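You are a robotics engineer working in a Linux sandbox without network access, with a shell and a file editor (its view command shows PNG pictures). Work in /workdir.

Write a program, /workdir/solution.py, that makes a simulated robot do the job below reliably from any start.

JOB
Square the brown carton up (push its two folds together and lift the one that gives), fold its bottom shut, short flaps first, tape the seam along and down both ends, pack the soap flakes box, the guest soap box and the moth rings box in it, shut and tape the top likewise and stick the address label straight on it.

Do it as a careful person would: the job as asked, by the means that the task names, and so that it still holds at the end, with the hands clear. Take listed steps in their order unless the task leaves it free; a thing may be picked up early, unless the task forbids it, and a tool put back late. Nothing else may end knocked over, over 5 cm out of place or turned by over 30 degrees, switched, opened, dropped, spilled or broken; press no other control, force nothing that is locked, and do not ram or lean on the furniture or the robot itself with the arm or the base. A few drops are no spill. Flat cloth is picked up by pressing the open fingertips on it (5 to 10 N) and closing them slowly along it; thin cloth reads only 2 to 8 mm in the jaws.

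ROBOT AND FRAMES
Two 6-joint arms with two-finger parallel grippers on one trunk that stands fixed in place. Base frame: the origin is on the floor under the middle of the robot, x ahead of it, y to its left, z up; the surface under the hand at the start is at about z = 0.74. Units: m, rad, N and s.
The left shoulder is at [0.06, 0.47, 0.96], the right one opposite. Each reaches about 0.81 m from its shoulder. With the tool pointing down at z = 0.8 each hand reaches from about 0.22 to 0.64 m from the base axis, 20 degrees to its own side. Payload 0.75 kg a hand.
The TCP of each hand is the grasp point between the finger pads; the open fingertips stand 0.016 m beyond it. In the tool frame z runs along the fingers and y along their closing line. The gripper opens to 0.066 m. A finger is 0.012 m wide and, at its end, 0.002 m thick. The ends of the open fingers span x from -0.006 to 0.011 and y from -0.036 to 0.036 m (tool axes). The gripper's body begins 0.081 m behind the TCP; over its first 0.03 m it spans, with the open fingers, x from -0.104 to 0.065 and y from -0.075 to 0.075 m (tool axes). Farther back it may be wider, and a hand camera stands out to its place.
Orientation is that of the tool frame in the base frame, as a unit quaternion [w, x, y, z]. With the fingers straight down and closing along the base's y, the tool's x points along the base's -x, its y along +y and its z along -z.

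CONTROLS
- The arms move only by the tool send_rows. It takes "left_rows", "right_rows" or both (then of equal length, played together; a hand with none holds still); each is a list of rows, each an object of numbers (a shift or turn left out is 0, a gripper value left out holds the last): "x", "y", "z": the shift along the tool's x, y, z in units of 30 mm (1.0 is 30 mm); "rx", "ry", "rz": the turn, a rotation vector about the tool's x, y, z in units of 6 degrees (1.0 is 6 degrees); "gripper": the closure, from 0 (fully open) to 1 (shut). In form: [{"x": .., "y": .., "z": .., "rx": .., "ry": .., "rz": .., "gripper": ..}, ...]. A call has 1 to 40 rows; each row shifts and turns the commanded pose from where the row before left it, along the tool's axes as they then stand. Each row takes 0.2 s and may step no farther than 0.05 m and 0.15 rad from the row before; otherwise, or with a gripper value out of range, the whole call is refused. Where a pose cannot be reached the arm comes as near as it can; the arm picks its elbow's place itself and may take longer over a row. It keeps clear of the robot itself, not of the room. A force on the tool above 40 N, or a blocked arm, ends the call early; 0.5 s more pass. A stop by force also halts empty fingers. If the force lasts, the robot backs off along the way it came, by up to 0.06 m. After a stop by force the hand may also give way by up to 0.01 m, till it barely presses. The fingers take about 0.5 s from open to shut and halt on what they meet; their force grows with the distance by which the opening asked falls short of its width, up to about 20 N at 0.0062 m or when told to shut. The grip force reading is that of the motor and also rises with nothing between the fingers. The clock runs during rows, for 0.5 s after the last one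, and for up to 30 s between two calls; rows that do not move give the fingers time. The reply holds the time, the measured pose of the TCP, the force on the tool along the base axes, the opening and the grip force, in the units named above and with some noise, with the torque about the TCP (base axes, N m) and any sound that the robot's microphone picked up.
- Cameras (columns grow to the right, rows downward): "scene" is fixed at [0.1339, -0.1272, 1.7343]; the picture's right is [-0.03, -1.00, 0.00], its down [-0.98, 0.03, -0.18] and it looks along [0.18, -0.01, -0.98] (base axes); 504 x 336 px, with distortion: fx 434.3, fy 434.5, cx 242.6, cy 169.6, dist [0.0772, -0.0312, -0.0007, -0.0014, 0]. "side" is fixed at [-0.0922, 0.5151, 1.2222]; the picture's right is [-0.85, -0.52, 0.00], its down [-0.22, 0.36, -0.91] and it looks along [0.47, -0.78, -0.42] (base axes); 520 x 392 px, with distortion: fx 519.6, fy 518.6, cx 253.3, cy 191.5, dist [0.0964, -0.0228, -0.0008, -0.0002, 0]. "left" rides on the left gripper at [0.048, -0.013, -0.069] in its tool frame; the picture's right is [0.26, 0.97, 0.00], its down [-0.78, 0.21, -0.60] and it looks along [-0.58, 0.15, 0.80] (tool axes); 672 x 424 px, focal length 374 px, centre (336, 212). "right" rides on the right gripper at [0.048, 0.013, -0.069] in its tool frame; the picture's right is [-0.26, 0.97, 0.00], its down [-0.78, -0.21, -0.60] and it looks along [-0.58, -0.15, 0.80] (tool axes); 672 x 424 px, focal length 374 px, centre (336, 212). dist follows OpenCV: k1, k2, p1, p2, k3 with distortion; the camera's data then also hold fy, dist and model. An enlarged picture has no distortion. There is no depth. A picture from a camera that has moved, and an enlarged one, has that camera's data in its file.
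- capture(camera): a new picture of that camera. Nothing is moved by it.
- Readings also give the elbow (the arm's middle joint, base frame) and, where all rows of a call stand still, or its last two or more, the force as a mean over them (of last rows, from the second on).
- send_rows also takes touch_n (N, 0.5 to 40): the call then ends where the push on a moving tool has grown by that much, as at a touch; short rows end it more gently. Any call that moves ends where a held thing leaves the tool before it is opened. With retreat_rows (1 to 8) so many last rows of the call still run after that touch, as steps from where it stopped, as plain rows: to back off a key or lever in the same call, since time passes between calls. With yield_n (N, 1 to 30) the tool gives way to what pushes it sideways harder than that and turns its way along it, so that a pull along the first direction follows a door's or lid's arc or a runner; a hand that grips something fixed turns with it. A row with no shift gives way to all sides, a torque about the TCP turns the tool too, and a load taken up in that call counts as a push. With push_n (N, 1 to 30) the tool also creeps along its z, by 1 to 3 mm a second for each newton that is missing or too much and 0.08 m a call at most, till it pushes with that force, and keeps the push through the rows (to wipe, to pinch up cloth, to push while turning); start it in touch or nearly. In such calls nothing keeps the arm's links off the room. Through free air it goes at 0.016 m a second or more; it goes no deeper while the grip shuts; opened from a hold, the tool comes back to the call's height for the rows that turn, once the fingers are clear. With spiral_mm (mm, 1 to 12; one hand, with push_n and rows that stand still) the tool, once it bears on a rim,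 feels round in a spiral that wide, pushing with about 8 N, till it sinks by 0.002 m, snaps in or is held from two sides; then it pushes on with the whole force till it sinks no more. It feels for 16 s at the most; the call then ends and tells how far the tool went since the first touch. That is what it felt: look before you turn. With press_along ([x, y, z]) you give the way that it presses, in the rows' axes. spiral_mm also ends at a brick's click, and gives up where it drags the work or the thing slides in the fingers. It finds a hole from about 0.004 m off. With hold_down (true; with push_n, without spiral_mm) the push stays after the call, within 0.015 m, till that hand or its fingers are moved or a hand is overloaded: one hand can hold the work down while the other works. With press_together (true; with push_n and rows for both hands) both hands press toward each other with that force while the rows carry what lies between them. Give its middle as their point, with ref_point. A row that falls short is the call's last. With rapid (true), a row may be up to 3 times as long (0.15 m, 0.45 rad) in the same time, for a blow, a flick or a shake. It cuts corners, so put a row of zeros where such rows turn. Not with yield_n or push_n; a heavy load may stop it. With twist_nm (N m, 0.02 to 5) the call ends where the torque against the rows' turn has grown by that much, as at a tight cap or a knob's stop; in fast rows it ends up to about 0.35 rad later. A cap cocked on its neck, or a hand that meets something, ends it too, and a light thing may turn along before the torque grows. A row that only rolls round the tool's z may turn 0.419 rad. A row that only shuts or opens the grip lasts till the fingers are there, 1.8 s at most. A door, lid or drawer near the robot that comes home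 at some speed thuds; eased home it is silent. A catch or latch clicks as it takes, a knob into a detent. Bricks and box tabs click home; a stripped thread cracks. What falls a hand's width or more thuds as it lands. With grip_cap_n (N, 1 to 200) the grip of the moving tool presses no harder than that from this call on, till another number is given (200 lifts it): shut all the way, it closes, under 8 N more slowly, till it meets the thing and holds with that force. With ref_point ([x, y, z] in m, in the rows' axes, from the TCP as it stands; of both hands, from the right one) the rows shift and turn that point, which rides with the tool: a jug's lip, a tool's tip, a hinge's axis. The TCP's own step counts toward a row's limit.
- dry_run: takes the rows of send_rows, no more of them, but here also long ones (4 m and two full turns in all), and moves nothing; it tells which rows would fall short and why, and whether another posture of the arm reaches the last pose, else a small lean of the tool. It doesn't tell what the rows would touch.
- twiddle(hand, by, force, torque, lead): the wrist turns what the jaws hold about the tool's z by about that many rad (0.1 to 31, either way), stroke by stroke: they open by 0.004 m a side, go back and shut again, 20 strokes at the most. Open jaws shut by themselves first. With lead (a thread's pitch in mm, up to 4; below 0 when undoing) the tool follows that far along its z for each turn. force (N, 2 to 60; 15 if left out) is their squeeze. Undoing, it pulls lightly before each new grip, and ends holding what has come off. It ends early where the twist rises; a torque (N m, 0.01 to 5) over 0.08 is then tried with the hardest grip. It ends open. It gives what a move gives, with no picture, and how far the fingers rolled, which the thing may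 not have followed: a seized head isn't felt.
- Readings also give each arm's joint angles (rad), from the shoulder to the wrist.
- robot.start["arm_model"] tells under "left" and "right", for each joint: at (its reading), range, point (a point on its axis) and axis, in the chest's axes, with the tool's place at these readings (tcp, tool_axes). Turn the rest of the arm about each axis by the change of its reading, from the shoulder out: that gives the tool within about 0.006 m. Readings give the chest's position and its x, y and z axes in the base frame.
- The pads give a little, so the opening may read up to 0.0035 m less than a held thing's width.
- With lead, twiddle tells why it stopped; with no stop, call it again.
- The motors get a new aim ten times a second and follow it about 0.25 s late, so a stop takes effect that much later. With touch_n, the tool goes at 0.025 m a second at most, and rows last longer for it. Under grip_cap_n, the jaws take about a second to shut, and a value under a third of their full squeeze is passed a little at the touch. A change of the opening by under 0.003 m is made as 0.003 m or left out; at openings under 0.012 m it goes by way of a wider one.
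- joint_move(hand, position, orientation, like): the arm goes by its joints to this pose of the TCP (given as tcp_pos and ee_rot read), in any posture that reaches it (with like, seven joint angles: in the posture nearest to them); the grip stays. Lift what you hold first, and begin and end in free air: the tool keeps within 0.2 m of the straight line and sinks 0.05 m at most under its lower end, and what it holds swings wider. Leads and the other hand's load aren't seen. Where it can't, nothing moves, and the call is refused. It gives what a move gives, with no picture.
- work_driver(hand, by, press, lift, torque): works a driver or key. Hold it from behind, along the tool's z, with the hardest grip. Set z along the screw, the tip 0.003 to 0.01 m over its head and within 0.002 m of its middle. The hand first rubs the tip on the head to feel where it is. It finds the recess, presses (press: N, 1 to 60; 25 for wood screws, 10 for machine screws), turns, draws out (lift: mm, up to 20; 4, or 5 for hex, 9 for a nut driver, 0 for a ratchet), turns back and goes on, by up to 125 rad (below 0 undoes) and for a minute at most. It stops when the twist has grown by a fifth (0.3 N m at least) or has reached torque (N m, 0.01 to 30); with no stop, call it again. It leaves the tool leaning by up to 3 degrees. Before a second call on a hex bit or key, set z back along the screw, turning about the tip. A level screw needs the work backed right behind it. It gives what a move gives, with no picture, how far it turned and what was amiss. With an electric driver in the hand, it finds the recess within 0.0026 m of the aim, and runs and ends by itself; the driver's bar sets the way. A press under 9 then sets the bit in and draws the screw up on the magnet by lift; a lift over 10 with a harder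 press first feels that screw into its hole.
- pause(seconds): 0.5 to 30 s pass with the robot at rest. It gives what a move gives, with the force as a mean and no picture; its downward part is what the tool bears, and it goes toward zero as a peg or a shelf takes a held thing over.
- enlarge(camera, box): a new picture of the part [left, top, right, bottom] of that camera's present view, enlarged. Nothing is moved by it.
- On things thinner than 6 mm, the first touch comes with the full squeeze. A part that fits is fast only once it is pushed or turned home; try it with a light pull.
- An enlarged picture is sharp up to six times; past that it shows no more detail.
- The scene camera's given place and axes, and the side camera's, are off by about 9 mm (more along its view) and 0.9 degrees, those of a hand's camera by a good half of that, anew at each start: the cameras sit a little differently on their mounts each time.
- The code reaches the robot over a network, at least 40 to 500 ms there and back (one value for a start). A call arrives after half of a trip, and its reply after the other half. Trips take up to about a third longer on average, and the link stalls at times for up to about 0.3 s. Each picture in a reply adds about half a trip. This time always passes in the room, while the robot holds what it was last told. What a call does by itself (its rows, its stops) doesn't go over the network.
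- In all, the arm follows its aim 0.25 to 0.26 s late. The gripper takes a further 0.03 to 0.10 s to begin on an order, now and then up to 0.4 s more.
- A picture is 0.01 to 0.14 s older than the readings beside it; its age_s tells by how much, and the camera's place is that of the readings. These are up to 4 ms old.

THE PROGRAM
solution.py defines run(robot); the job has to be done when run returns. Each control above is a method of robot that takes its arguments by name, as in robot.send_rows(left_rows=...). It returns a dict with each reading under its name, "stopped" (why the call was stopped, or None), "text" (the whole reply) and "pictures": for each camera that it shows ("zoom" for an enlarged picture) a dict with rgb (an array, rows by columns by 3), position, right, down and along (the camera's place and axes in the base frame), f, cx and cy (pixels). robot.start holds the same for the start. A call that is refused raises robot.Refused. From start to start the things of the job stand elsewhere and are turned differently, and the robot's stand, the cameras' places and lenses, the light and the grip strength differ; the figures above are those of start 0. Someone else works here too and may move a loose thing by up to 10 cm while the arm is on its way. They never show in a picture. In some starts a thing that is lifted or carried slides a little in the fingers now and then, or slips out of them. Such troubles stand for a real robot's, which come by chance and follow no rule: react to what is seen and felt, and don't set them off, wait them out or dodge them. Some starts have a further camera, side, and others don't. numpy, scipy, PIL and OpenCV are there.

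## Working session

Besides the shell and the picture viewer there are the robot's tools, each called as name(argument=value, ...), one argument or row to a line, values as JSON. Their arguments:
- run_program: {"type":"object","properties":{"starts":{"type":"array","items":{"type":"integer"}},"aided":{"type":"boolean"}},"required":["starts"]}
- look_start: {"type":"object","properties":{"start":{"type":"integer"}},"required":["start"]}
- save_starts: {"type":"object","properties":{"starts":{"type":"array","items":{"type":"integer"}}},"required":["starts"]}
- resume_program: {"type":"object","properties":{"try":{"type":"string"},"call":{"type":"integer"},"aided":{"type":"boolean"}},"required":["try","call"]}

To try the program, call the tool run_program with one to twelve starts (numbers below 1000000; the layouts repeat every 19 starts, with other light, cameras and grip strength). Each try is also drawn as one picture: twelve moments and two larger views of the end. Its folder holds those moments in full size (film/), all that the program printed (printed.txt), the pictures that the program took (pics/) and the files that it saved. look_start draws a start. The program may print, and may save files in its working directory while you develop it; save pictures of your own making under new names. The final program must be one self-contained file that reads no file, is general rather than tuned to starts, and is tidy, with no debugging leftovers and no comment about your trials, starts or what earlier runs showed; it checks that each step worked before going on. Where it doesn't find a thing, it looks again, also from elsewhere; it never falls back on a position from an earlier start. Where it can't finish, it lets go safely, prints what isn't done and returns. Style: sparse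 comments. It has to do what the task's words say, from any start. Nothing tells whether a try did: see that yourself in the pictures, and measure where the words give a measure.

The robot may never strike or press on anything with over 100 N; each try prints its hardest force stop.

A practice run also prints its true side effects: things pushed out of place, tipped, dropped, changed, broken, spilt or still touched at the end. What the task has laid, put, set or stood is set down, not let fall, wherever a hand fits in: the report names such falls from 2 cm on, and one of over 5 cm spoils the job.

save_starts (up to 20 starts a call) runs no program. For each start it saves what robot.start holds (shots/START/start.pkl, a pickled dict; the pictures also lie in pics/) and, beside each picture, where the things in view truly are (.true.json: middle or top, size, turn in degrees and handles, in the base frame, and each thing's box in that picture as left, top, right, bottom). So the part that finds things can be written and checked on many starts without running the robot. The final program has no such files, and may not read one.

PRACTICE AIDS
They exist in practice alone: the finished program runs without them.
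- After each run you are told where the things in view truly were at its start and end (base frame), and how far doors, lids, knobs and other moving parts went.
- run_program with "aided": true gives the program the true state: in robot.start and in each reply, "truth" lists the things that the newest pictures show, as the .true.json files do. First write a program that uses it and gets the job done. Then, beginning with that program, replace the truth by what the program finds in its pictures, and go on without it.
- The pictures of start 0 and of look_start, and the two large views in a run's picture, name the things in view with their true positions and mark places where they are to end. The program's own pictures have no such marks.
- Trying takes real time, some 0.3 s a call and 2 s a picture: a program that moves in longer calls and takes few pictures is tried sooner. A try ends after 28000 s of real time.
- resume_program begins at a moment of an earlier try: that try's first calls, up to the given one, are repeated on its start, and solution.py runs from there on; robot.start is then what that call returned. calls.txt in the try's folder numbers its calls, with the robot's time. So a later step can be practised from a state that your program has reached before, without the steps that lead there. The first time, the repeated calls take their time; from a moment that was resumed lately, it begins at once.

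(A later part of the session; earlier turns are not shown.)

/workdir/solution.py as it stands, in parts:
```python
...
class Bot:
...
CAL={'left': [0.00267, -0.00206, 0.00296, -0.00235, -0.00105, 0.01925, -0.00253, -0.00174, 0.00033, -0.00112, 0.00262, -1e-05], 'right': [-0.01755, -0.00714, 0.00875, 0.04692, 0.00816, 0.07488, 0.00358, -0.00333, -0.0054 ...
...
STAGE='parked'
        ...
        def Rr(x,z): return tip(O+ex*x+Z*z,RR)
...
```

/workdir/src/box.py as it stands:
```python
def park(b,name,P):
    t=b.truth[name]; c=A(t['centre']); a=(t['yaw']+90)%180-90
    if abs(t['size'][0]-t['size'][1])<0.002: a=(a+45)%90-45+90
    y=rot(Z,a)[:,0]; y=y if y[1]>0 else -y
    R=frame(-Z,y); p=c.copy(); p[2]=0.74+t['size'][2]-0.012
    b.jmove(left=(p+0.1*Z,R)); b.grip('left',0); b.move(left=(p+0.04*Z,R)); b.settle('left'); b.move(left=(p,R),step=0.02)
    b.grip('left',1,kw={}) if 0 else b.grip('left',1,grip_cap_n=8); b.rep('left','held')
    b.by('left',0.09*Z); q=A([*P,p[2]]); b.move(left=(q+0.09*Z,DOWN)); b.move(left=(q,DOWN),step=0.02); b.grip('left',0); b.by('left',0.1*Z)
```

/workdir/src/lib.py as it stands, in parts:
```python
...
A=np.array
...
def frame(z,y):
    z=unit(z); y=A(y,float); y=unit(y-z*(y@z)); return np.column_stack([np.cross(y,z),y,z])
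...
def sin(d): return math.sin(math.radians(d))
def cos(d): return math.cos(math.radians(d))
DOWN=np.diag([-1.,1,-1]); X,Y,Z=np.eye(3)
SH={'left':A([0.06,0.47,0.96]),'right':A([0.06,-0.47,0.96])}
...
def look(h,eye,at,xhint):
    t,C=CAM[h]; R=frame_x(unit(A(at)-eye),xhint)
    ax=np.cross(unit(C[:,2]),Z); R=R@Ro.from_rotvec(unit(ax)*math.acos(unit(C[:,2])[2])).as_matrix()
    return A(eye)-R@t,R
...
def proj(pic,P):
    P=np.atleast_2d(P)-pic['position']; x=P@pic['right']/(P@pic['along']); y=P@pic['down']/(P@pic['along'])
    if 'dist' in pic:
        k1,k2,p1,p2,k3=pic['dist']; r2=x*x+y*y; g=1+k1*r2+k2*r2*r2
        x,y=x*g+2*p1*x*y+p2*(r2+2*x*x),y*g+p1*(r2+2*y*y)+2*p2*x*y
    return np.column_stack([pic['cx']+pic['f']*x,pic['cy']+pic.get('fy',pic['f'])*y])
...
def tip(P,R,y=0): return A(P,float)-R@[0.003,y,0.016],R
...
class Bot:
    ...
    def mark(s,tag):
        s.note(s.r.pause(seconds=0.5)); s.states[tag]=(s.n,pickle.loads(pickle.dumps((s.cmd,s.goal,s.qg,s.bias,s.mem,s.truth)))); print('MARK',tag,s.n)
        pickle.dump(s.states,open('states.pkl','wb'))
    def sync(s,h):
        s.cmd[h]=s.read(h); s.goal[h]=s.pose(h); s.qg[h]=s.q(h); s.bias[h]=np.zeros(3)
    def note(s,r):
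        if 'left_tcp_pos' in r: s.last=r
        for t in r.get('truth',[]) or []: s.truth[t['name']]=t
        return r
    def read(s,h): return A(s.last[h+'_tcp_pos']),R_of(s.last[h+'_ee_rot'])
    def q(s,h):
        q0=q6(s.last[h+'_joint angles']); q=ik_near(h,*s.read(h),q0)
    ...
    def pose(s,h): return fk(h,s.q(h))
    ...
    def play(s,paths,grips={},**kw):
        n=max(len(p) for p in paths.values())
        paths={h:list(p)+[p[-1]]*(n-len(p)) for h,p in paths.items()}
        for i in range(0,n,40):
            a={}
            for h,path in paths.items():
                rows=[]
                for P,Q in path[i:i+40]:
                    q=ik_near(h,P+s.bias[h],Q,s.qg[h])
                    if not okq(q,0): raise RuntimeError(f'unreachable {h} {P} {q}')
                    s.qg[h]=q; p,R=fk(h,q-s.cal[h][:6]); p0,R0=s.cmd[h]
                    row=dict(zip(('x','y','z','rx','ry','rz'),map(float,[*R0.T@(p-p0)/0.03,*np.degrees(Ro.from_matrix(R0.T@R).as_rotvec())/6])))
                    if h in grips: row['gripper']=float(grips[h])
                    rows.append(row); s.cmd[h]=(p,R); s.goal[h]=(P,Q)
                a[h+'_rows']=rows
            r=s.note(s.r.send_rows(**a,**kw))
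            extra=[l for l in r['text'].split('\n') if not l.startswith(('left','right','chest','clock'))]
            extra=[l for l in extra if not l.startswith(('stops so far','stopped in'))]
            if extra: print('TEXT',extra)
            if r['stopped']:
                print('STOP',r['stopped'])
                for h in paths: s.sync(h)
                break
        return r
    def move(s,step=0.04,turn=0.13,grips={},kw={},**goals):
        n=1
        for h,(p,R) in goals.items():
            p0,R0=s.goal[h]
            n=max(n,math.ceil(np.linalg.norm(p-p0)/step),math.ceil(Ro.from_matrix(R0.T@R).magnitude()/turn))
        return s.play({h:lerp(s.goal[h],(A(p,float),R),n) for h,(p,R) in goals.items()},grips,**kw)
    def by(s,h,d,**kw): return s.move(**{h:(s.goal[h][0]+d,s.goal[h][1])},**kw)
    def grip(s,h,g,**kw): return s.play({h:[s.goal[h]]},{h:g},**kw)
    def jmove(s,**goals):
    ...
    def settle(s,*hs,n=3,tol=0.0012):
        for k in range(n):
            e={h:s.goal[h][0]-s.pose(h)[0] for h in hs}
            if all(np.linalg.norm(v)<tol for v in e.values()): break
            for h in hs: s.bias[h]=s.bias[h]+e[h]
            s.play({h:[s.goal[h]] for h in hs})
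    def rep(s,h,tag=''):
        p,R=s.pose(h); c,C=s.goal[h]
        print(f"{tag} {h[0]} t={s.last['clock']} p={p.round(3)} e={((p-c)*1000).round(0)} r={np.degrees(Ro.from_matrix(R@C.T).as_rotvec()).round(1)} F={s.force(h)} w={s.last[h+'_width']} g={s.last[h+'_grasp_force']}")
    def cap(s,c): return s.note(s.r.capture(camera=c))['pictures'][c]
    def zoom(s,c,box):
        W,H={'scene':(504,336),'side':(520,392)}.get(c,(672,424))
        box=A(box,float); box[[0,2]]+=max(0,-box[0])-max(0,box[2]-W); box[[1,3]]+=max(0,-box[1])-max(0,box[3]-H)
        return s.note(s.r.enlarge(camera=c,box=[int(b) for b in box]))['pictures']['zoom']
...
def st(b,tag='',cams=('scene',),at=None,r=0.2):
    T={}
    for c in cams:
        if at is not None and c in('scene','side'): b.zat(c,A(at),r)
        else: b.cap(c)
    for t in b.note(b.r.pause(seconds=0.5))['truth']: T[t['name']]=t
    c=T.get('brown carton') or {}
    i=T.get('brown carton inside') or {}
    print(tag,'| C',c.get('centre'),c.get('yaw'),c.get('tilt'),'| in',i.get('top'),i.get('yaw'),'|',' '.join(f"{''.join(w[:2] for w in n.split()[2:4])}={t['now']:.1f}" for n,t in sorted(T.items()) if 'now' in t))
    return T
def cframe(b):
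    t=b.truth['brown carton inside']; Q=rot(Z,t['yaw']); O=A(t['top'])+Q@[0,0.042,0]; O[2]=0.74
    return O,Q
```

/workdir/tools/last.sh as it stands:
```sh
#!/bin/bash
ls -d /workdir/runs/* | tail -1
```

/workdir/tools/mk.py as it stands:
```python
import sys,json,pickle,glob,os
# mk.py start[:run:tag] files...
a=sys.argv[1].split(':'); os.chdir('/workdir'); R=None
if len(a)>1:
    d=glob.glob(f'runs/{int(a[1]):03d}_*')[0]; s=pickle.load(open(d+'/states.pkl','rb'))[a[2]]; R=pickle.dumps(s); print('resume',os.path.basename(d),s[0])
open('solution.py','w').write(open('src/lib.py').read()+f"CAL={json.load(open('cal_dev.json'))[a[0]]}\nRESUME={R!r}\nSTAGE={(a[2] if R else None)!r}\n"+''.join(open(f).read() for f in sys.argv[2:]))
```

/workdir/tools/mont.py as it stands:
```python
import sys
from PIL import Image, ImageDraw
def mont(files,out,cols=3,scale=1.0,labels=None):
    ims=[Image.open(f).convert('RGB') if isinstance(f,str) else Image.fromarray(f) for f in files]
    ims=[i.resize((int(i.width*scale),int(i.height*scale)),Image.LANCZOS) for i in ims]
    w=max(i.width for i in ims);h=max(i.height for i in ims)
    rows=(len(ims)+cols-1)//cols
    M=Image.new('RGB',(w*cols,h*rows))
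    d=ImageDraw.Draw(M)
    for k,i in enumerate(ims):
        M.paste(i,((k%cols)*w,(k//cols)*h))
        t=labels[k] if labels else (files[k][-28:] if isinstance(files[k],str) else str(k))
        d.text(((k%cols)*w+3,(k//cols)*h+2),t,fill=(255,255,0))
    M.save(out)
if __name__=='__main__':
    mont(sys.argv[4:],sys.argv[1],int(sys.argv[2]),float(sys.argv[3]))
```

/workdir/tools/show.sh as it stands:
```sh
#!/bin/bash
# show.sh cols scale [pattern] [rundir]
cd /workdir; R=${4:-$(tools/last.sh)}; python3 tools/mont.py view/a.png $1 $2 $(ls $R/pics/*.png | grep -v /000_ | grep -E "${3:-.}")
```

View /workdir/view/a.png

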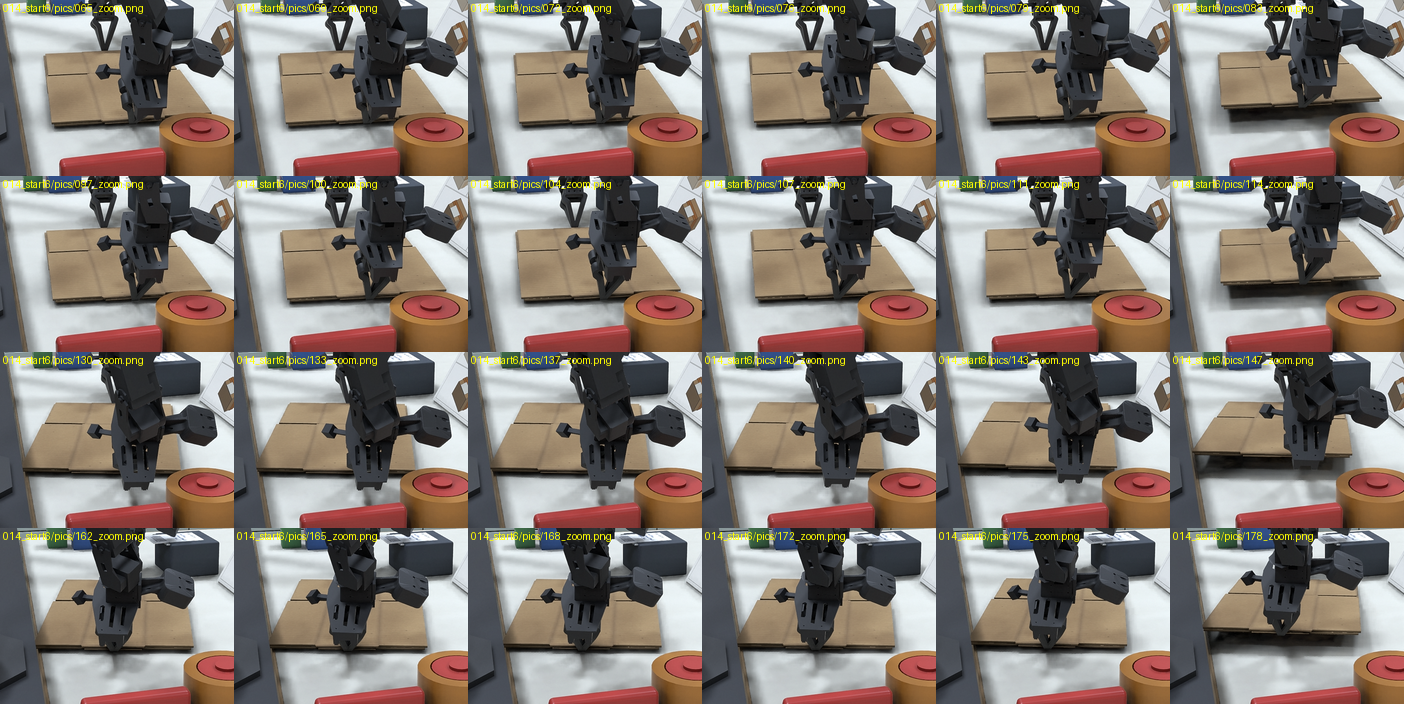

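```bash
cd /workdir && cat > src/e3.py <<'EOF'
def run(robot):
    b=Bot(robot,CAL)
    b.cap('scene'); O,Q=cframe(b); ex,ey=Q[:,0],Q[:,1]
    b.grip('left',0)
    def see(h,eye,at,k=70):
        b.jmove(**{h:look(h,eye,at,-X)}); b.note(b.r.pause(seconds=0.5)); pic=b.cap(h)
        p,R=b.pose(h); pr,Rr=b.read(h); atr=pr+Rr@R.T@(at-p); u,v=proj(pic,atr)[0]
        b.zoom(h,[u-1.5*k,v-k,u+1.5*k,v+k])
    P=lambda x,y,z: O+Q@[x,y,z]
    see('right',P(0.33,-0.05,0.14),P(0.255,-0.08,0.008),100)
    see('right',P(0.25,-0.08,0.16),P(0.25,-0.08,0.008),100)
    b.jmove(right=(A([0.3,-0.4,1.0]),DOWN))
    see('left',P(-0.2,-0.05,0.14),P(-0.105,-0.08,0.004),100)
    see('left',P(-0.1,-0.08,0.16),P(-0.1,-0.08,0.004),100)
    see('left',P(0.04,-0.1,0.16),P(0.045,-0.09,0.004),100)
EOF
python3 tools/mk.py 6:13:parked src/box.py src/e3.py
```

```text
resume 013_start6 41
```

resume_program(
  try="013_start6",
  call=41,
  aided=true,
)

```text
start 6: the program crashed; ended at 79 s after 19 calls; force stops 1, the hardest at 40 N; side effects: parcel label feed is still touched; picture: runs/015_start6/film.png
truly, at the start (base frame, m): brown carton middle [0.375, -0.055, 0.742], turned -94.0 degrees; soap flakes box middle [0.381, 0.119, 0.77], turned -148.0 degrees; brown carton inside top [0.333, -0.052, 0.818], turned -94.0 degrees; guest soap box middle [0.365, 0.24, 0.76], turned 172.0 degrees; moth rings box middle [0.243, 0.165, 0.771], turned -102.0 degrees; address label middle [0.513, 0.165, 0.815], turned -86.0 degrees; brown carton left wall middle [0.377, -0.025, 0.748], turned to 2.0 degrees (shut 90.0, open 0.0); brown carton left bottom flap middle [0.295, -0.02, 0.748], turned to 0.0 degrees (shut 90.0, open 0.0); brown carton front bottom flap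 middle [0.289, -0.05, 0.742], turned to 0.0 degrees (shut 90.0, open 0.0); brown carton back wall middle [0.366, -0.205, 0.751], turned to 178.0 degrees (shut 90.0, open 0.0); brown carton left top flap middle [0.46, -0.031, 0.748], turned to 0.0 degrees (shut 90.0, open 0.0); brown carton back bottom flap middle [0.279, -0.199, 0.751], turned to 0.0 degrees (shut 90.0, open 0.0); brown carton front top flap middle [0.462, -0.061, 0.742], turned to 0.0 degrees (shut 90.0, open 0.0); brown carton right wall middle [0.364, -0.235, 0.744], turned to 2.0 degrees (shut 90.0, open 0.0); brown carton back top flap middle [0.452, -0.211, 0.751], turned to 0.0 degrees (shut 90.0, open 0.0); brown carton right bottom flap middle [0.281, -0.229, 0.744], turned to -0.0 degrees (shut 90.0, open 0.0)
truly, at the end (base frame, m): brown carton middle [0.375, -0.055, 0.742], turned -94.0 degrees; soap flakes box middle [0.36, 0.419, 0.77], turned -90.0 degrees; brown carton inside top [0.333, -0.052, 0.818], turned -94.0 degrees; moth rings box middle [0.281, 0.448, 0.771], turned -90.0 degrees; address label middle [0.513, 0.165, 0.815], turned -86.0 degrees; brown carton left bottom flap middle [0.295, -0.02, 0.748], turned to 0.0 degrees (shut 90.0, open 0.0); brown carton left wall middle [0.377, -0.025, 0.748], turned to 2.0 degrees (shut 90.0, open 0.0); brown carton front bottom flap middle [0.289, -0.05, 0.742], turned to 0.0 degrees (shut 90.0, open 0.0); brown carton left top flap middle [0.46, -0.031, 0.748], turned to 0.0 degrees (shut 90.0, open 0.0); brown carton front top flap middle [0.462, -0.061, 0.742], turned to 0.0 degrees (shut 90.0, open 0.0); label feeder middle [0.538, 0.167, 0.777], turned -86.0 degrees; red tape gun middle [0.376, -0.464, 0.769], turned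 2.0 degrees; brown carton right bottom flap middle [0.281, -0.229, 0.744], turned to -0.0 degrees (shut 90.0, open 0.0); brown carton right wall middle [0.364, -0.235, 0.744], turned to 2.0 degrees (shut 90.0, open 0.0); brown carton back bottom flap middle [0.279, -0.199, 0.751], turned to 0.0 degrees (shut 90.0, open 0.0); brown carton back wall middle [0.366, -0.205, 0.751], turned to 178.0 degrees (shut 90.0, open 0.0)
truly, parts that move: brown carton left wall turns from 90 (shut) to 0 (open) degrees: 2 at the start, 2 to 2 on the way, 2 at the end; brown carton left bottom flap turns from 90 (shut) to 0 (open) degrees: 0 at the start, 0 to 0 on the way, 0 at the end; brown carton front bottom flap turns from 90 (shut) to 0 (open) degrees: 0 at the start, 0 to 0 on the way, 0 at the end; brown carton back wall turns from 90 (shut) to 0 (open) degrees: 178 at the start, 178 to 178 on the way, 178 at the end; brown carton left top flap turns from 90 (shut) to 0 (open) degrees: 0 at the start, 0 to 0 on the way, 0 at the end; brown carton back bottom flap turns from 90 (shut) to 0 (open) degrees: 0 at the start, 0 to 0 on the way, 0 at the end; brown carton front top flap turns from 90 (shut) to 0 (open) degrees: 0 at the start, 0 to 0 on the way, 0 at the end; brown carton right wall turns from 90 (shut) to 0 (open) degrees: 2 at the start, 2 to 2 on the way, 2 at the end
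STOP stopped in row 3 (left hand): the force on the tool passed its limit at 40 N (the readings are from after the stop); the commanded pose is now the measured one
Traceback (most recent call last):
  File "solution.py", line 190, in run
    see('left',P(0.04,-0.1,0.16),P(0.045,-0.09,0.004),100)
    ~~~^^^^^^^^^^^^^^^^^^^^^^^^^^^^^^^^^^^^^^^^^^^^^^^^^^^
  File "solution.py", line 181, in see
    b.jmove(**{h:look(h,eye,at,-X)}); b.note(b.r.pause(seconds=0.5)); pic=b.cap(h)
    ~~~~~~~^^^^^^^^^^^^^^^^^^^^^^^^^
  File "solution.py", line 125, in jmove
    if not okq(q,0): raise RuntimeError(f'unreachable {h} {g[0]} {q}')
                     ^^^^^^^^^^^^^^^^^^^^^^^^^^^^^^^^^^^^^^^^^^^^^^^^^
RuntimeError: unreachable left [ 0.2759 -0.0908  0.8151] None
```

```bash
cd /workdir && tools/show.sh 2 1 zoom
```

```text
(no output)
```

View /workdir/view/a.png

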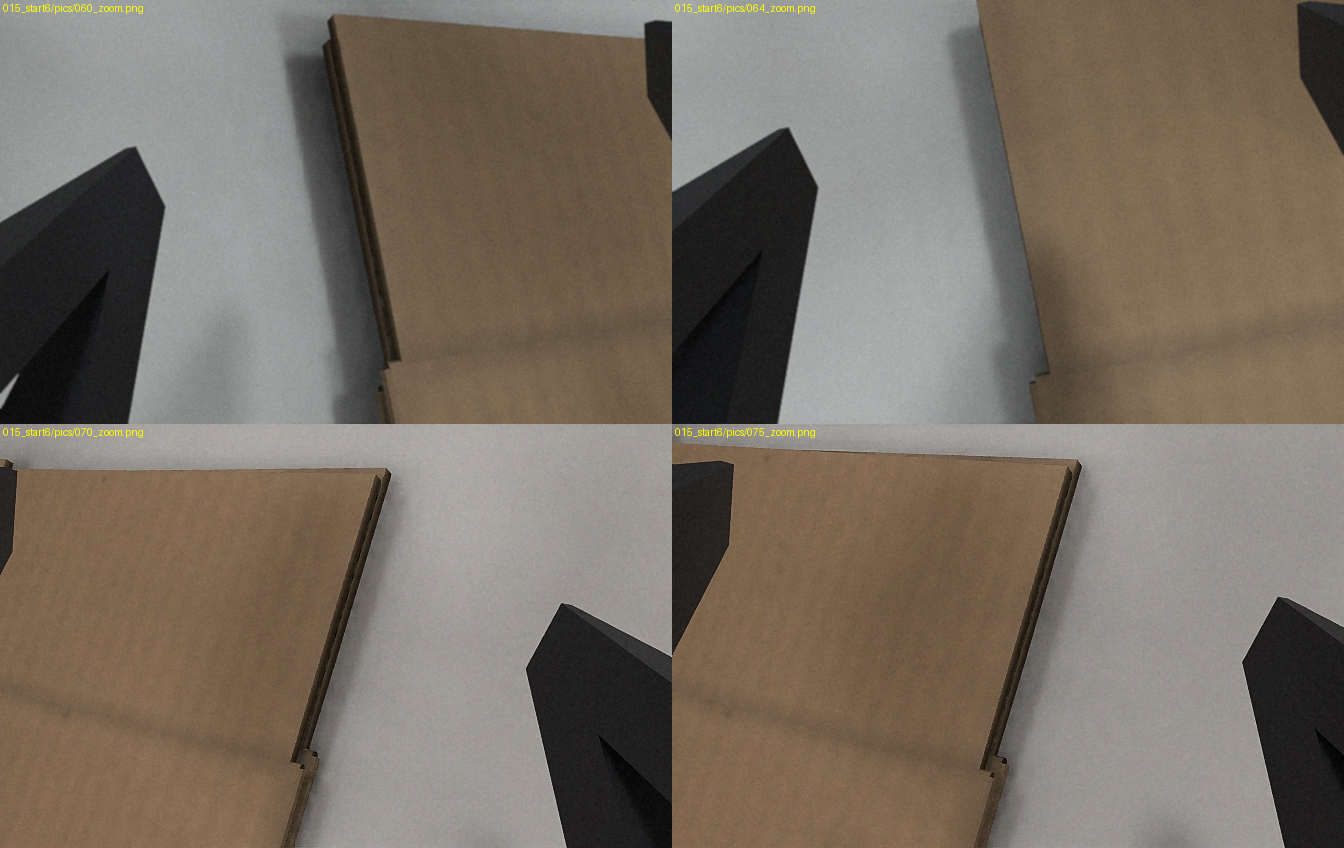

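```bash
cd /workdir && cat > src/e3.py <<'EOF'
def run(robot):
    b=Bot(robot,CAL)
    for ll,lr,zr in ((10,35,0.005),(0,30,0.005)):
        b.cap('scene'); O,Q=cframe(b); ex,ey=Q[:,0],Q[:,1]
        RL=frame(-Z*cos(ll)+ex*sin(ll),-ex); RR=frame(-Z*cos(lr)-ex*sin(lr),-ex)
        def L(x,z): return tip(O+ex*x+Z*z,RL)
        def Rr(x,z): return tip(O+ex*x+Z*z,RR)
        b.move(left=L(-0.12,0.08),right=Rr(0.265,0.08),grips={'left':1,'right':1})
        b.move(left=L(-0.115,0.012),right=Rr(0.265,0.012),step=0.02); b.settle('left','right')
        b.move(left=L(-0.112,0.001),right=Rr(0.262,zr),step=0.01); b.settle('left','right',n=2); b.rep('left'); b.rep('right')
        print('VARIANT',ll,lr,zr)
        opened=False
        for sq,z in ((0.01,0),(0.02,0.005),(0.03,0.012),(0.04,0.018),(0.05,0.022),(0.055,0.03),(0.055,0.045)):
            r=b.move(left=L(-0.107+sq*0.35,0.001),right=Rr(0.257-sq*0.65,zr+z),step=0.004); b.rep('left'); b.rep('right')
            T=st(b,f'sq{sq} z{z}',('side',),O+ex*0.1,0.15)
            if r['stopped']: break
            if b.truth['brown carton right wall']['now']>6: opened=True; break
        if opened: b.mark('opened'); break
        b.move(left=L(-0.125,0.004),right=Rr(0.275,0.01),step=0.01); b.move(left=L(-0.135,0.08),right=Rr(0.275,0.08))
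EOF
python3 tools/mk.py 6:13:parked src/box.py src/e3.py
cat > tools/pr.sh <<'EOF'
#!/bin/bash
cd /workdir; grep -v TEXT ${2:-$(tools/last.sh)}/printed.txt | sed -E 's/\| in [^|]*\|/|/; s/r=\[[^]]*\]//; s/ w=0.0 g=.*//' | cut -c1-${1:-190}
EOF
chmod +x tools/pr.sh
```

```text
resume 013_start6 41
```

resume_program(
  try="013_start6",
  call=41,
  aided=true,
)

```text
start 6: the program ran to its end; ended at 119 s after 60 calls; force stops 2, the hardest at 59 N; side effects: none; picture: runs/016_start6/film.png
truly, at the start (base frame, m): brown carton middle [0.375, -0.055, 0.742], turned -94.0 degrees; soap flakes box middle [0.381, 0.119, 0.77], turned -148.0 degrees; brown carton inside top [0.333, -0.052, 0.818], turned -94.0 degrees; guest soap box middle [0.365, 0.24, 0.76], turned 172.0 degrees; moth rings box middle [0.243, 0.165, 0.771], turned -102.0 degrees; address label middle [0.513, 0.165, 0.815], turned -86.0 degrees; brown carton left wall middle [0.377, -0.025, 0.748], turned to 2.0 degrees (shut 90.0, open 0.0); brown carton left bottom flap middle [0.295, -0.02, 0.748], turned to 0.0 degrees (shut 90.0, open 0.0); brown carton front bottom flap middle [0.289, -0.05, 0.742], turned to 0.0 degrees (shut 90.0, open 0.0); brown carton back wall middle [0.366, -0.205, 0.751], turned to 178.0 degrees (shut 90.0, open 0.0); brown carton left top flap middle [0.46, -0.031, 0.748], turned to 0.0 degrees (shut 90.0, open 0.0); brown carton back bottom flap middle [0.279, -0.199, 0.751], turned to 0.0 degrees (shut 90.0, open 0.0); brown carton front top flap middle [0.462, -0.061, 0.742], turned to 0.0 degrees (shut 90.0, open 0.0); brown carton right wall middle [0.364, -0.235, 0.744], turned to 2.0 degrees (shut 90.0, open 0.0); brown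 carton back top flap middle [0.452, -0.211, 0.751], turned to 0.0 degrees (shut 90.0, open 0.0); brown carton right bottom flap middle [0.281, -0.229, 0.744], turned to -0.0 degrees (shut 90.0, open 0.0)
truly, at the end (base frame, m): soap flakes box middle [0.36, 0.419, 0.77], turned -90.0 degrees; brown carton inside top [0.341, -0.019, 0.819], turned -94.0 degrees; guest soap box middle [0.362, 0.519, 0.76], turned 90.0 degrees; moth rings box middle [0.281, 0.448, 0.771], turned -90.0 degrees; address label middle [0.513, 0.165, 0.815], turned -86.0 degrees; brown carton left wall middle [0.385, 0.008, 0.748], turned to 2.0 degrees (shut 90.0, open 0.0); brown carton right wall middle [0.37, -0.202, 0.744], turned to 2.0 degrees (shut 90.0, open 0.0); brown carton left bottom flap middle [0.303, 0.014, 0.748], turned to 0.0 degrees (shut 90.0, open 0.0); red tape gun middle [0.389, -0.474, 0.769], turned 4.0 degrees; brown carton left top flap middle [0.468, 0.002, 0.748], turned to 0.0 degrees (shut 90.0, open 0.0); brown carton right top flap middle [0.452, -0.208, 0.744], turned to 0.0 degrees (shut 90.0, open 0.0); label feeder middle [0.538, 0.167, 0.777], turned -86.0 degrees; brown carton right bottom flap middle [0.288, -0.196, 0.744], turned to -0.0 degrees (shut 90.0, open 0.0); brown carton back wall middle [0.372, -0.172, 0.751], turned to 178.0 degrees (shut 90.0, open 0.0); brown carton front bottom flap middle [0.297, -0.016, 0.742], turned to -0.0 degrees (shut 90.0, open 0.0); brown carton back top flap middle [0.458, -0.178, 0.751], turned to 0.1 degrees (shut 90.0, open 0.0)
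truly, parts that move: brown carton left wall turns from 90 (shut) to 0 (open) degrees: 2 at the start, 2 to 2 on the way, 2 at the end; brown carton left bottom flap turns from 90 (shut) to 0 (open) degrees: 0 at the start, 0 to 0 on the way, 0 at the end; brown carton front bottom flap turns from 90 (shut) to 0 (open) degrees: 0 at the start, 0 to 0 on the way, -0 at the end; brown carton back wall turns from 90 (shut) to 0 (open) degrees: 178 at the start, 178 to 178 on the way, 178 at the end; brown carton left top flap turns from 90 (shut) to 0 (open) degrees: 0 at the start, 0 to 0 on the way, 0 at the end; brown carton back bottom flap turns from 90 (shut) to 0 (open) degrees: 0 at the start, 0 to 0 on the way, 0 at the end; brown carton front top flap turns from 90 (shut) to 0 (open) degrees: 0 at the start, 0 to 0 on the way, -0 at the end; brown carton right wall turns from 90 (shut) to 0 (open) degrees: 2 at the start, 2 to 2 on the way, 2 at the end
] r=[-0.7 -0.3  0.1] F=[ -8.2 -10.3   7.4] w=0.0 g=0.2
sq0.01 z0 | C None None None | in [0.335, -0.023, 0.819] -93.0 | babo=0.0 bato=0.0 bawa=178.0 frbo=0.0 frto=0.0 lebo=0.0 leto=0.0 lewa=2.0 ribo=-0.0 rito=-0.0 riwa=2.0
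 l t=100.5 p=[0.388 0.083 0.756] e=[ 4.  8. -1.] r=[ 0.9 -0.  -0.1] F=[-13.8  27.1  14.6] w=0.0 g=23.7
 r t=100.5 p=[ 0.368 -0.288  0.758] e=[  3. -11.  -5.] r=[-1.3  0.6 -0.6] F=[ -4.9 -18.8   7.6] w=0.0 g=0.1
sq0.02 z0.005 | C None None None | in [0.336, -0.023, 0.819] -93.0 | babo=0.0 bato=0.0 bawa=178.0 frbo=0.0 frto=0.0 lebo=0.0 leto=0.0 lewa=2.0 ribo=-0.0 rito=-0.0 riwa=2.0
 l t=103.2 p=[0.389 0.082 0.756] e=[ 5. 11. -1.] r=[ 1.3  0.2 -0.1] F=[-17.2  31.3  17.8] w=0.0 g=23.7
 r t=103.2 p=[ 0.368 -0.288  0.759] e=[  2. -17. -12.] r=[-1.8  0.9 -0.7] F=[ -1.4 -22.   -1.3] w=0.0 g=0.1
sq0.03 z0.012 | C None None None | in [0.337, -0.022, 0.819] -93.0 | babo=0.0 bato=0.0 bawa=178.0 frbo=0.0 frto=0.0 lebo=0.0 leto=0.0 lewa=2.0 ribo=-0.0 rito=-0.0 riwa=2.0
 l t=106.2 p=[0.392 0.084 0.759] e=[ 8. 16.  2.] r=[ 1.7  0.2 -0.1] F=[-7.6  9.5  1.6] w=0.0 g=0.0
 r t=106.2 p=[ 0.366 -0.287  0.758] e=[ -1. -23. -19.] r=[-2.5  1.5 -1. ] F=[-2.  -3.2 -3.5] w=0.0 g=0.0
sq0.04 z0.018 | C None None None | in [0.338, -0.021, 0.82] -94.0 | babo=0.0 bato=0.0 bawa=178.0 frbo=0.0 frto=0.0 lebo=0.0 leto=0.0 lewa=2.0 ribo=-0.0 rito=-0.0 riwa=2.0
 l t=108.7 p=[0.394 0.084 0.758] e=[10. 20.  1.] r=[ 2.1  0.2 -0.2] F=[-7.9 16.4  2.1] w=0.0 g=0.1
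 r t=108.7 p=[ 0.364 -0.285  0.758] e=[ -2. -28. -23.] r=[-2.9  2.2 -1.2] F=[ -2.7 -10.1  -3.6] w=0.0 g=0.1
sq0.05 z0.022 | C None None None | in [0.339, -0.019, 0.819] -95.0 | babo=0.0 bato=0.0 bawa=178.0 frbo=0.0 frto=0.0 lebo=0.0 leto=0.0 lewa=2.0 ribo=-0.0 rito=-0.0 riwa=2.0
 l t=111.3 p=[0.395 0.085 0.757] e=[11. 23.  0.] r=[ 2.5  0.3 -0.1] F=[-7.8 20.3  3.5] w=0.0 g=0.0
 r t=111.3 p=[ 0.365 -0.284  0.763] e=[ -2. -29. -26.] r=[-3.2  2.3 -1.3] F=[ -2.8 -11.6  -5.8] w=0.0 g=0.1
sq0.055 z0.03 | C None None None | in [0.34, -0.017, 0.82] -95.0 | babo=0.0 bato=0.0 bawa=178.0 frbo=0.0 frto=0.0 lebo=0.0 leto=0.0 lewa=2.0 ribo=-0.0 rito=-0.0 riwa=2.0
 l t=114.3 p=[0.396 0.085 0.757] e=[12. 23.  0.] r=[ 2.6  0.3 -0. ] F=[-6.2 18.   1.6] w=0.0 g=0.1
 r t=114.3 p=[ 0.366 -0.283  0.777] e=[ -1. -28. -27.] r=[-3.2  2.3 -1.2] F=[ -2.9 -12.4  -5.3] w=0.0 g=0.1
sq0.055 z0.045 | C None None None | in [0.341, -0.014, 0.824] -95.0 | babo=0.0 bato=0.0 bawa=178.0 frbo=0.0 frto=0.0 lebo=0.0 leto=0.0 lewa=2.0 ribo=-0.0 rito=-0.0 riwa=2.0
```

```bash
cd /workdir && cut -c1-150 runs/016_start6/printed.txt | sed -E 's/\| babo.*//' | head -30; tools/show.sh 5 0.5 zoom
```

```text
STOP stopped in row 1 (right hand): the force on the tool passed its limit at 44 N (the readings are from after the stop); the commanded pose is now t
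STOP stopped in row 1 (right hand): the force on the tool passed its limit at 59 N (the readings are from after the stop); the commanded pose is now t
 l t=68.5 p=[0.386 0.06  0.76 ] e=[0. 0. 0.] r=[0. 0. 0.] F=[-1.8  0.5 -1.5] w=0.0 g=25.1
 r t=68.5 p=[ 0.371 -0.323  0.777] e=[0. 0. 0.] r=[0. 0. 0.] F=[-4.5  1.   9.1] w=0.0 g=0.1
VARIANT 10 35 0.005
 l t=70.3 p=[0.388 0.052 0.766] e=[2. 1. 9.] r=[-0.7 -0.5  0.1] F=[-7.   8.3  2.3] w=0.0 g=24.1
 r t=70.3 p=[ 0.371 -0.319  0.774] e=[11. -5. 16.] r=[ 0.1 -3.2 -0.3] F=[-9.8 -9.6 34.4] w=0.0 g=0.1
sq0.01 z0 | C None None None | in [0.333, -0.052, 0.818] -94.0 | bato=0.0 bawa=178.0 frbo=0.0 frto=0.0 lebo=0.0 leto=0.0 lewa=2.0 ribo=-0.0 rito=-0.0 
 l t=73.1 p=[0.388 0.048 0.766] e=[3. 0. 9.] r=[-0.7 -0.5  0.2] F=[-7.   7.7  2.2] w=0.0 g=23.7
 r t=73.1 p=[ 0.366 -0.309  0.773] e=[ 5. -2. 10.] r=[ 0.1 -1.3 -0.6] F=[-12.4  -4.   24.5] w=0.0 g=0.2
sq0.02 z0.005 | C None None None | in [0.333, -0.052, 0.818] -94.0 
 l t=75.6 p=[0.388 0.045 0.767] e=[ 3.  1. 10.] r=[-0.7 -0.5  0.2] F=[-6.4  6.9  1.7] w=0.0 g=24.1
 r t=75.6 p=[ 0.36  -0.303  0.771] e=[-1. -2.  1.] r=[-0.3 -0.3  0.5] F=[-5.4 -1.   2.4] w=0.0 g=0.1
sq0.03 z0.012 | C None None None | in [0.333, -0.052, 0.818] -94.0 
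 l t=78.2 p=[0.387 0.042 0.767] e=[ 2.  2. 10.] r=[-0.7 -0.5  0.1] F=[-6.6  8.1  2.2] w=0.0 g=24.2
 r t=78.2 p=[ 0.356 -0.297  0.772] e=[-5. -3. -5.] r=[-0.5  0.6  0.6] F=[-4.9 -0.9 -0.8] w=0.0 g=0.0
sq0.04 z0.018 | C None None None | in [0.333, -0.052, 0.818] -94.0 
 l t=80.5 p=[0.386 0.038 0.766] e=[2. 1. 9.] r=[-0.7 -0.5  0.1] F=[-7.   8.2  1.6] w=0.0 g=24.0
 r t=80.5 p=[ 0.354 -0.291  0.772] e=[-8. -2. -8.] r=[-0.6  1.5  0.8] F=[-2.4 -0.5 -4.2] w=0.0 g=0.0
sq0.05 z0.022 | C None None None | in [0.333, -0.052, 0.818] -94.0 
 l t=83.1 p=[0.386 0.036 0.766] e=[2. 1. 9.] r=[-0.7 -0.5  0.1] F=[-6.4  7.5  1.8] w=0.0 g=23.7
 r t=83.1 p=[ 0.355 -0.288  0.779] e=[-7. -3. -9.] r=[-0.8  1.3  0.7] F=[ 0.  -0.4 -5.2] w=0.0 g=0.1
sq0.055 z0.03 | C None None None | in [0.333, -0.052, 0.818] -94.0 
 l t=85.8 p=[0.386 0.036 0.766] e=[2. 0. 9.] r=[-0.7 -0.5  0.1] F=[-5.   7.7  1.4] w=0.0 g=24.2
 r t=85.8 p=[ 0.355 -0.287  0.793] e=[ -7.  -2. -10.] r=[-0.9  1.4  0.7] F=[-0.8 -1.7 -5.4] w=0.0 g=0.0
sq0.055 z0.045 | C None None None | in [0.333, -0.052, 0.818] -94.0 
 l t=96.7 p=[0.385 0.086 0.756] e=[ 1. -0. -1.] r=[-0.3 -0.3  0.1] F=[-9.1 13.5  9.8] w=0.0 g=23.7
 r t=96.7 p=[ 0.365 -0.294  0.758] e=[ 0.  1. -0.] r=[-0.5 -0.2  0.4] F=[-5.4 -2.   2.8] w=0.0 g=0.0
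VARIANT 0 30 0.005
 l t=97.9 p=[0.387 0.083 0.756] e=[ 3.  5. -1.] r=[ 0.4 -0.1 -0. ] F=[-12.1  20.2  11.9] w=0.0 g=23.9
```

View /workdir/view/a.png

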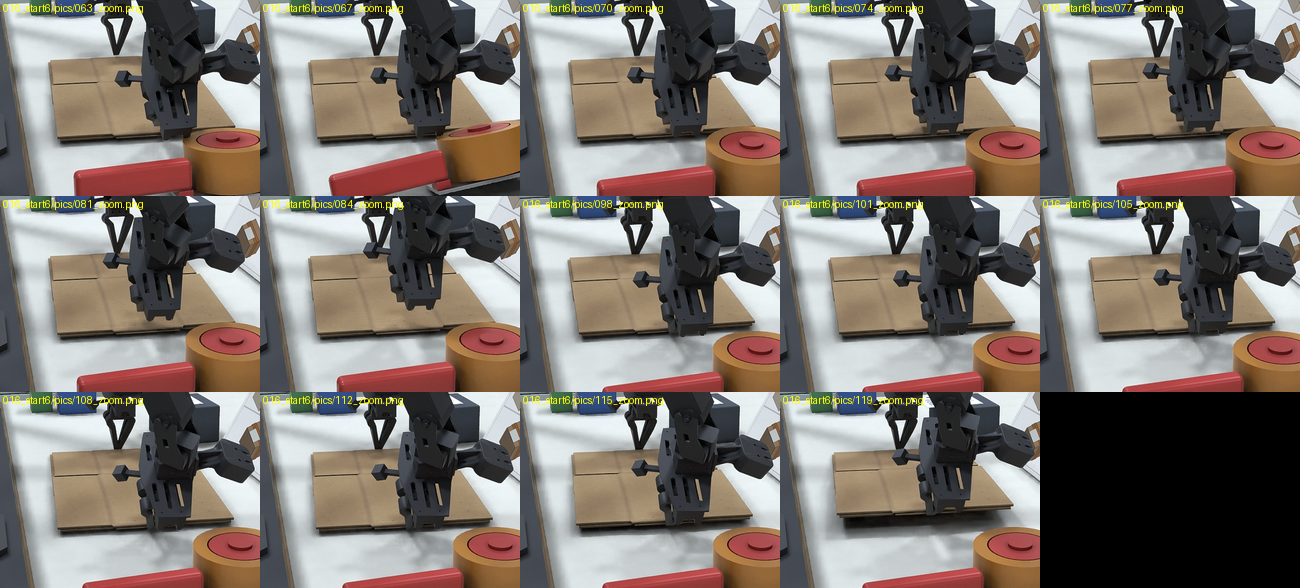

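```bash
cd /workdir && sed -n 28,42p runs/016_start6/printed.txt | cut -c1-260; ls runs/016_start6; sed -n 80,95p runs/016_start6/calls.txt | cut -c1-300
```

```text
 r t=96.7 p=[ 0.365 -0.294  0.758] e=[ 0.  1. -0.] r=[-0.5 -0.2  0.4] F=[-5.4 -2.   2.8] w=0.0 g=0.0
VARIANT 0 30 0.005
 l t=97.9 p=[0.387 0.083 0.756] e=[ 3.  5. -1.] r=[ 0.4 -0.1 -0. ] F=[-12.1  20.2  11.9] w=0.0 g=23.9
 r t=97.9 p=[ 0.368 -0.288  0.758] e=[ 2. -5. -0.] r=[-0.7 -0.3  0.1] F=[ -8.2 -10.3   7.4] w=0.0 g=0.2
sq0.01 z0 | C None None None | in [0.335, -0.023, 0.819] -93.0 | babo=0.0 bato=0.0 bawa=178.0 frbo=0.0 frto=0.0 lebo=0.0 leto=0.0 lewa=2.0 ribo=-0.0 rito=-0.0 riwa=2.0
 l t=100.5 p=[0.388 0.083 0.756] e=[ 4.  8. -1.] r=[ 0.9 -0.  -0.1] F=[-13.8  27.1  14.6] w=0.0 g=23.7
 r t=100.5 p=[ 0.368 -0.288  0.758] e=[  3. -11.  -5.] r=[-1.3  0.6 -0.6] F=[ -4.9 -18.8   7.6] w=0.0 g=0.1
sq0.02 z0.005 | C None None None | in [0.336, -0.023, 0.819] -93.0 | babo=0.0 bato=0.0 bawa=178.0 frbo=0.0 frto=0.0 lebo=0.0 leto=0.0 lewa=2.0 ribo=-0.0 rito=-0.0 riwa=2.0
 l t=103.2 p=[0.389 0.082 0.756] e=[ 5. 11. -1.] r=[ 1.3  0.2 -0.1] F=[-17.2  31.3  17.8] w=0.0 g=23.7
 r t=103.2 p=[ 0.368 -0.288  0.759] e=[  2. -17. -12.] r=[-1.8  0.9 -0.7] F=[ -1.4 -22.   -1.3] w=0.0 g=0.1
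sq0.03 z0.012 | C None None None | in [0.337, -0.022, 0.819] -93.0 | babo=0.0 bato=0.0 bawa=178.0 frbo=0.0 frto=0.0 lebo=0.0 leto=0.0 lewa=2.0 ribo=-0.0 rito=-0.0 riwa=2.0
 l t=106.2 p=[0.392 0.084 0.759] e=[ 8. 16.  2.] r=[ 1.7  0.2 -0.1] F=[-7.6  9.5  1.6] w=0.0 g=0.0
 r t=106.2 p=[ 0.366 -0.287  0.758] e=[ -1. -23. -19.] r=[-2.5  1.5 -1. ] F=[-2.  -3.2 -3.5] w=0.0 g=0.0
sq0.04 z0.018 | C None None None | in [0.338, -0.021, 0.82] -94.0 | babo=0.0 bato=0.0 bawa=178.0 frbo=0.0 frto=0.0 lebo=0.0 leto=0.0 lewa=2.0 ribo=-0.0 rito=-0.0 riwa=2.0
 l t=108.7 p=[0.394 0.084 0.758] e=[10. 20.  1.] r=[ 2.1  0.2 -0.2] F=[-7.9 16.4  2.1] w=0.0 g=0.1
calls.txt
film
film.png
pics
printed.txt
solution.py
80 98.0 s enlarge
81 99.2 s pause
82 100.5 s send_rows
83 100.6 s enlarge
84 101.8 s pause
85 103.2 s send_rows
86 103.3 s enlarge
87 105.0 s pause
88 106.2 s send_rows
89 106.4 s enlarge
90 107.7 s pause
91 108.7 s send_rows
92 108.8 s enlarge
93 110.1 s pause
94 111.3 s send_rows
95 111.4 s enlarge
```

```bash
cd /workdir && python3 - <<'EOF'
s=open('src/lib.py').read()
s=s.replace("""        if 'left_tcp_pos' in r: s.last=r
""","""        if 'left_tcp_pos' in r: s.last=r
        if r.get('stopped') and not getattr(s,'inplay',0):
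            print('STOP idle',r['stopped'])
            for h in SH: s.sync(h)
""")
s=s.replace("r=s.note(s.r.send_rows(**a,**kw))","s.inplay=1; r=s.note(s.r.send_rows(**a,**kw)); s.inplay=0")
s=s.replace("print('STOP',r['stopped'])","print('STOP',r['stopped'][:90])")
s=s.replace("""    c=T.get('brown carton') or {}
""","""    c=T.get('brown carton') or {}
    T={n:t for n,t in T.items() if n not in('brown carton left wall','brown carton back wall') or 'brown carton right wall' not in T}
""")
s=s.replace("""f"{''.join(w[:2] for w in n.split()[2:4])}={t['now']:.1f}\"""","""f"{''.join(w[0] for w in n.split()[2:4]).upper()}={t['now']:.1f}\"""")
open('src/lib.py','w').write(s)
EOF
grep -n "upper()" src/lib.py | cut -c1-80
cat > src/e3.py <<'EOF'
def run(robot):
    b=Bot(robot,CAL)
    b.cap('scene'); O,Q=cframe(b); ex,ey=Q[:,0],Q[:,1]
    P=lambda x,y,z: O+Q@[x,y,z]
    if STAGE=='parked':
        R0=frame(-Z,-ex)
        b.move(left=tip(P(-0.05,0,0.2),R0),right=tip(P(0.27,0,0.08),R0),grips={'left':1,'right':1})
        b.move(right=tip(P(0.27,0,0.005),R0),step=0.02); b.move(right=tip(P(0.20,0,0.005),R0),step=0.02); b.by('right',0.02*ex+0.06*Z)
        st(b,'slid'); b.mark('slid')
    b.cap('scene'); O,Q=cframe(b); ex,ey=Q[:,0],Q[:,1]; R0=frame(-Z,-ex)
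    RR=frame(-Z*cos(35)-ex*sin(35),-ex)
    b.move(left=tip(P(-0.02,0,0.06),R0),right=tip(P(0.265,-0.108,0.06),RR))
    b.move(left=tip(P(-0.02,0,0.004),R0),right=tip(P(0.262,-0.108,0.006),RR),step=0.02); b.settle('right'); b.rep('left'); b.rep('right')
    def F(a,x): return tip(P(x,-0.048-0.06*cos(a),0.006+0.06*sin(a)),RR)
    for a,x in((0,0.25),(15,0.249),(30,0.245),(60,0.24),(90,0.24),(110,0.24)):
        b.move(right=F(a,x),step=0.006); b.rep('right'); st(b,f'a{a}',('side',),P(0.15,0,0),0.15)
    b.by('right',-0.04*ey+0.02*ex,step=0.01); st(b,'released',('side','scene'),P(0.15,0,0),0.15)
    b.mark('flap')
EOF
python3 tools/mk.py 6:13:parked src/box.py src/e3.py
```

```text
164:    print(tag,'| C',c.get('centre'),c.get('yaw'),c.get('tilt'),'| in',i.get(
resume 013_start6 41
```

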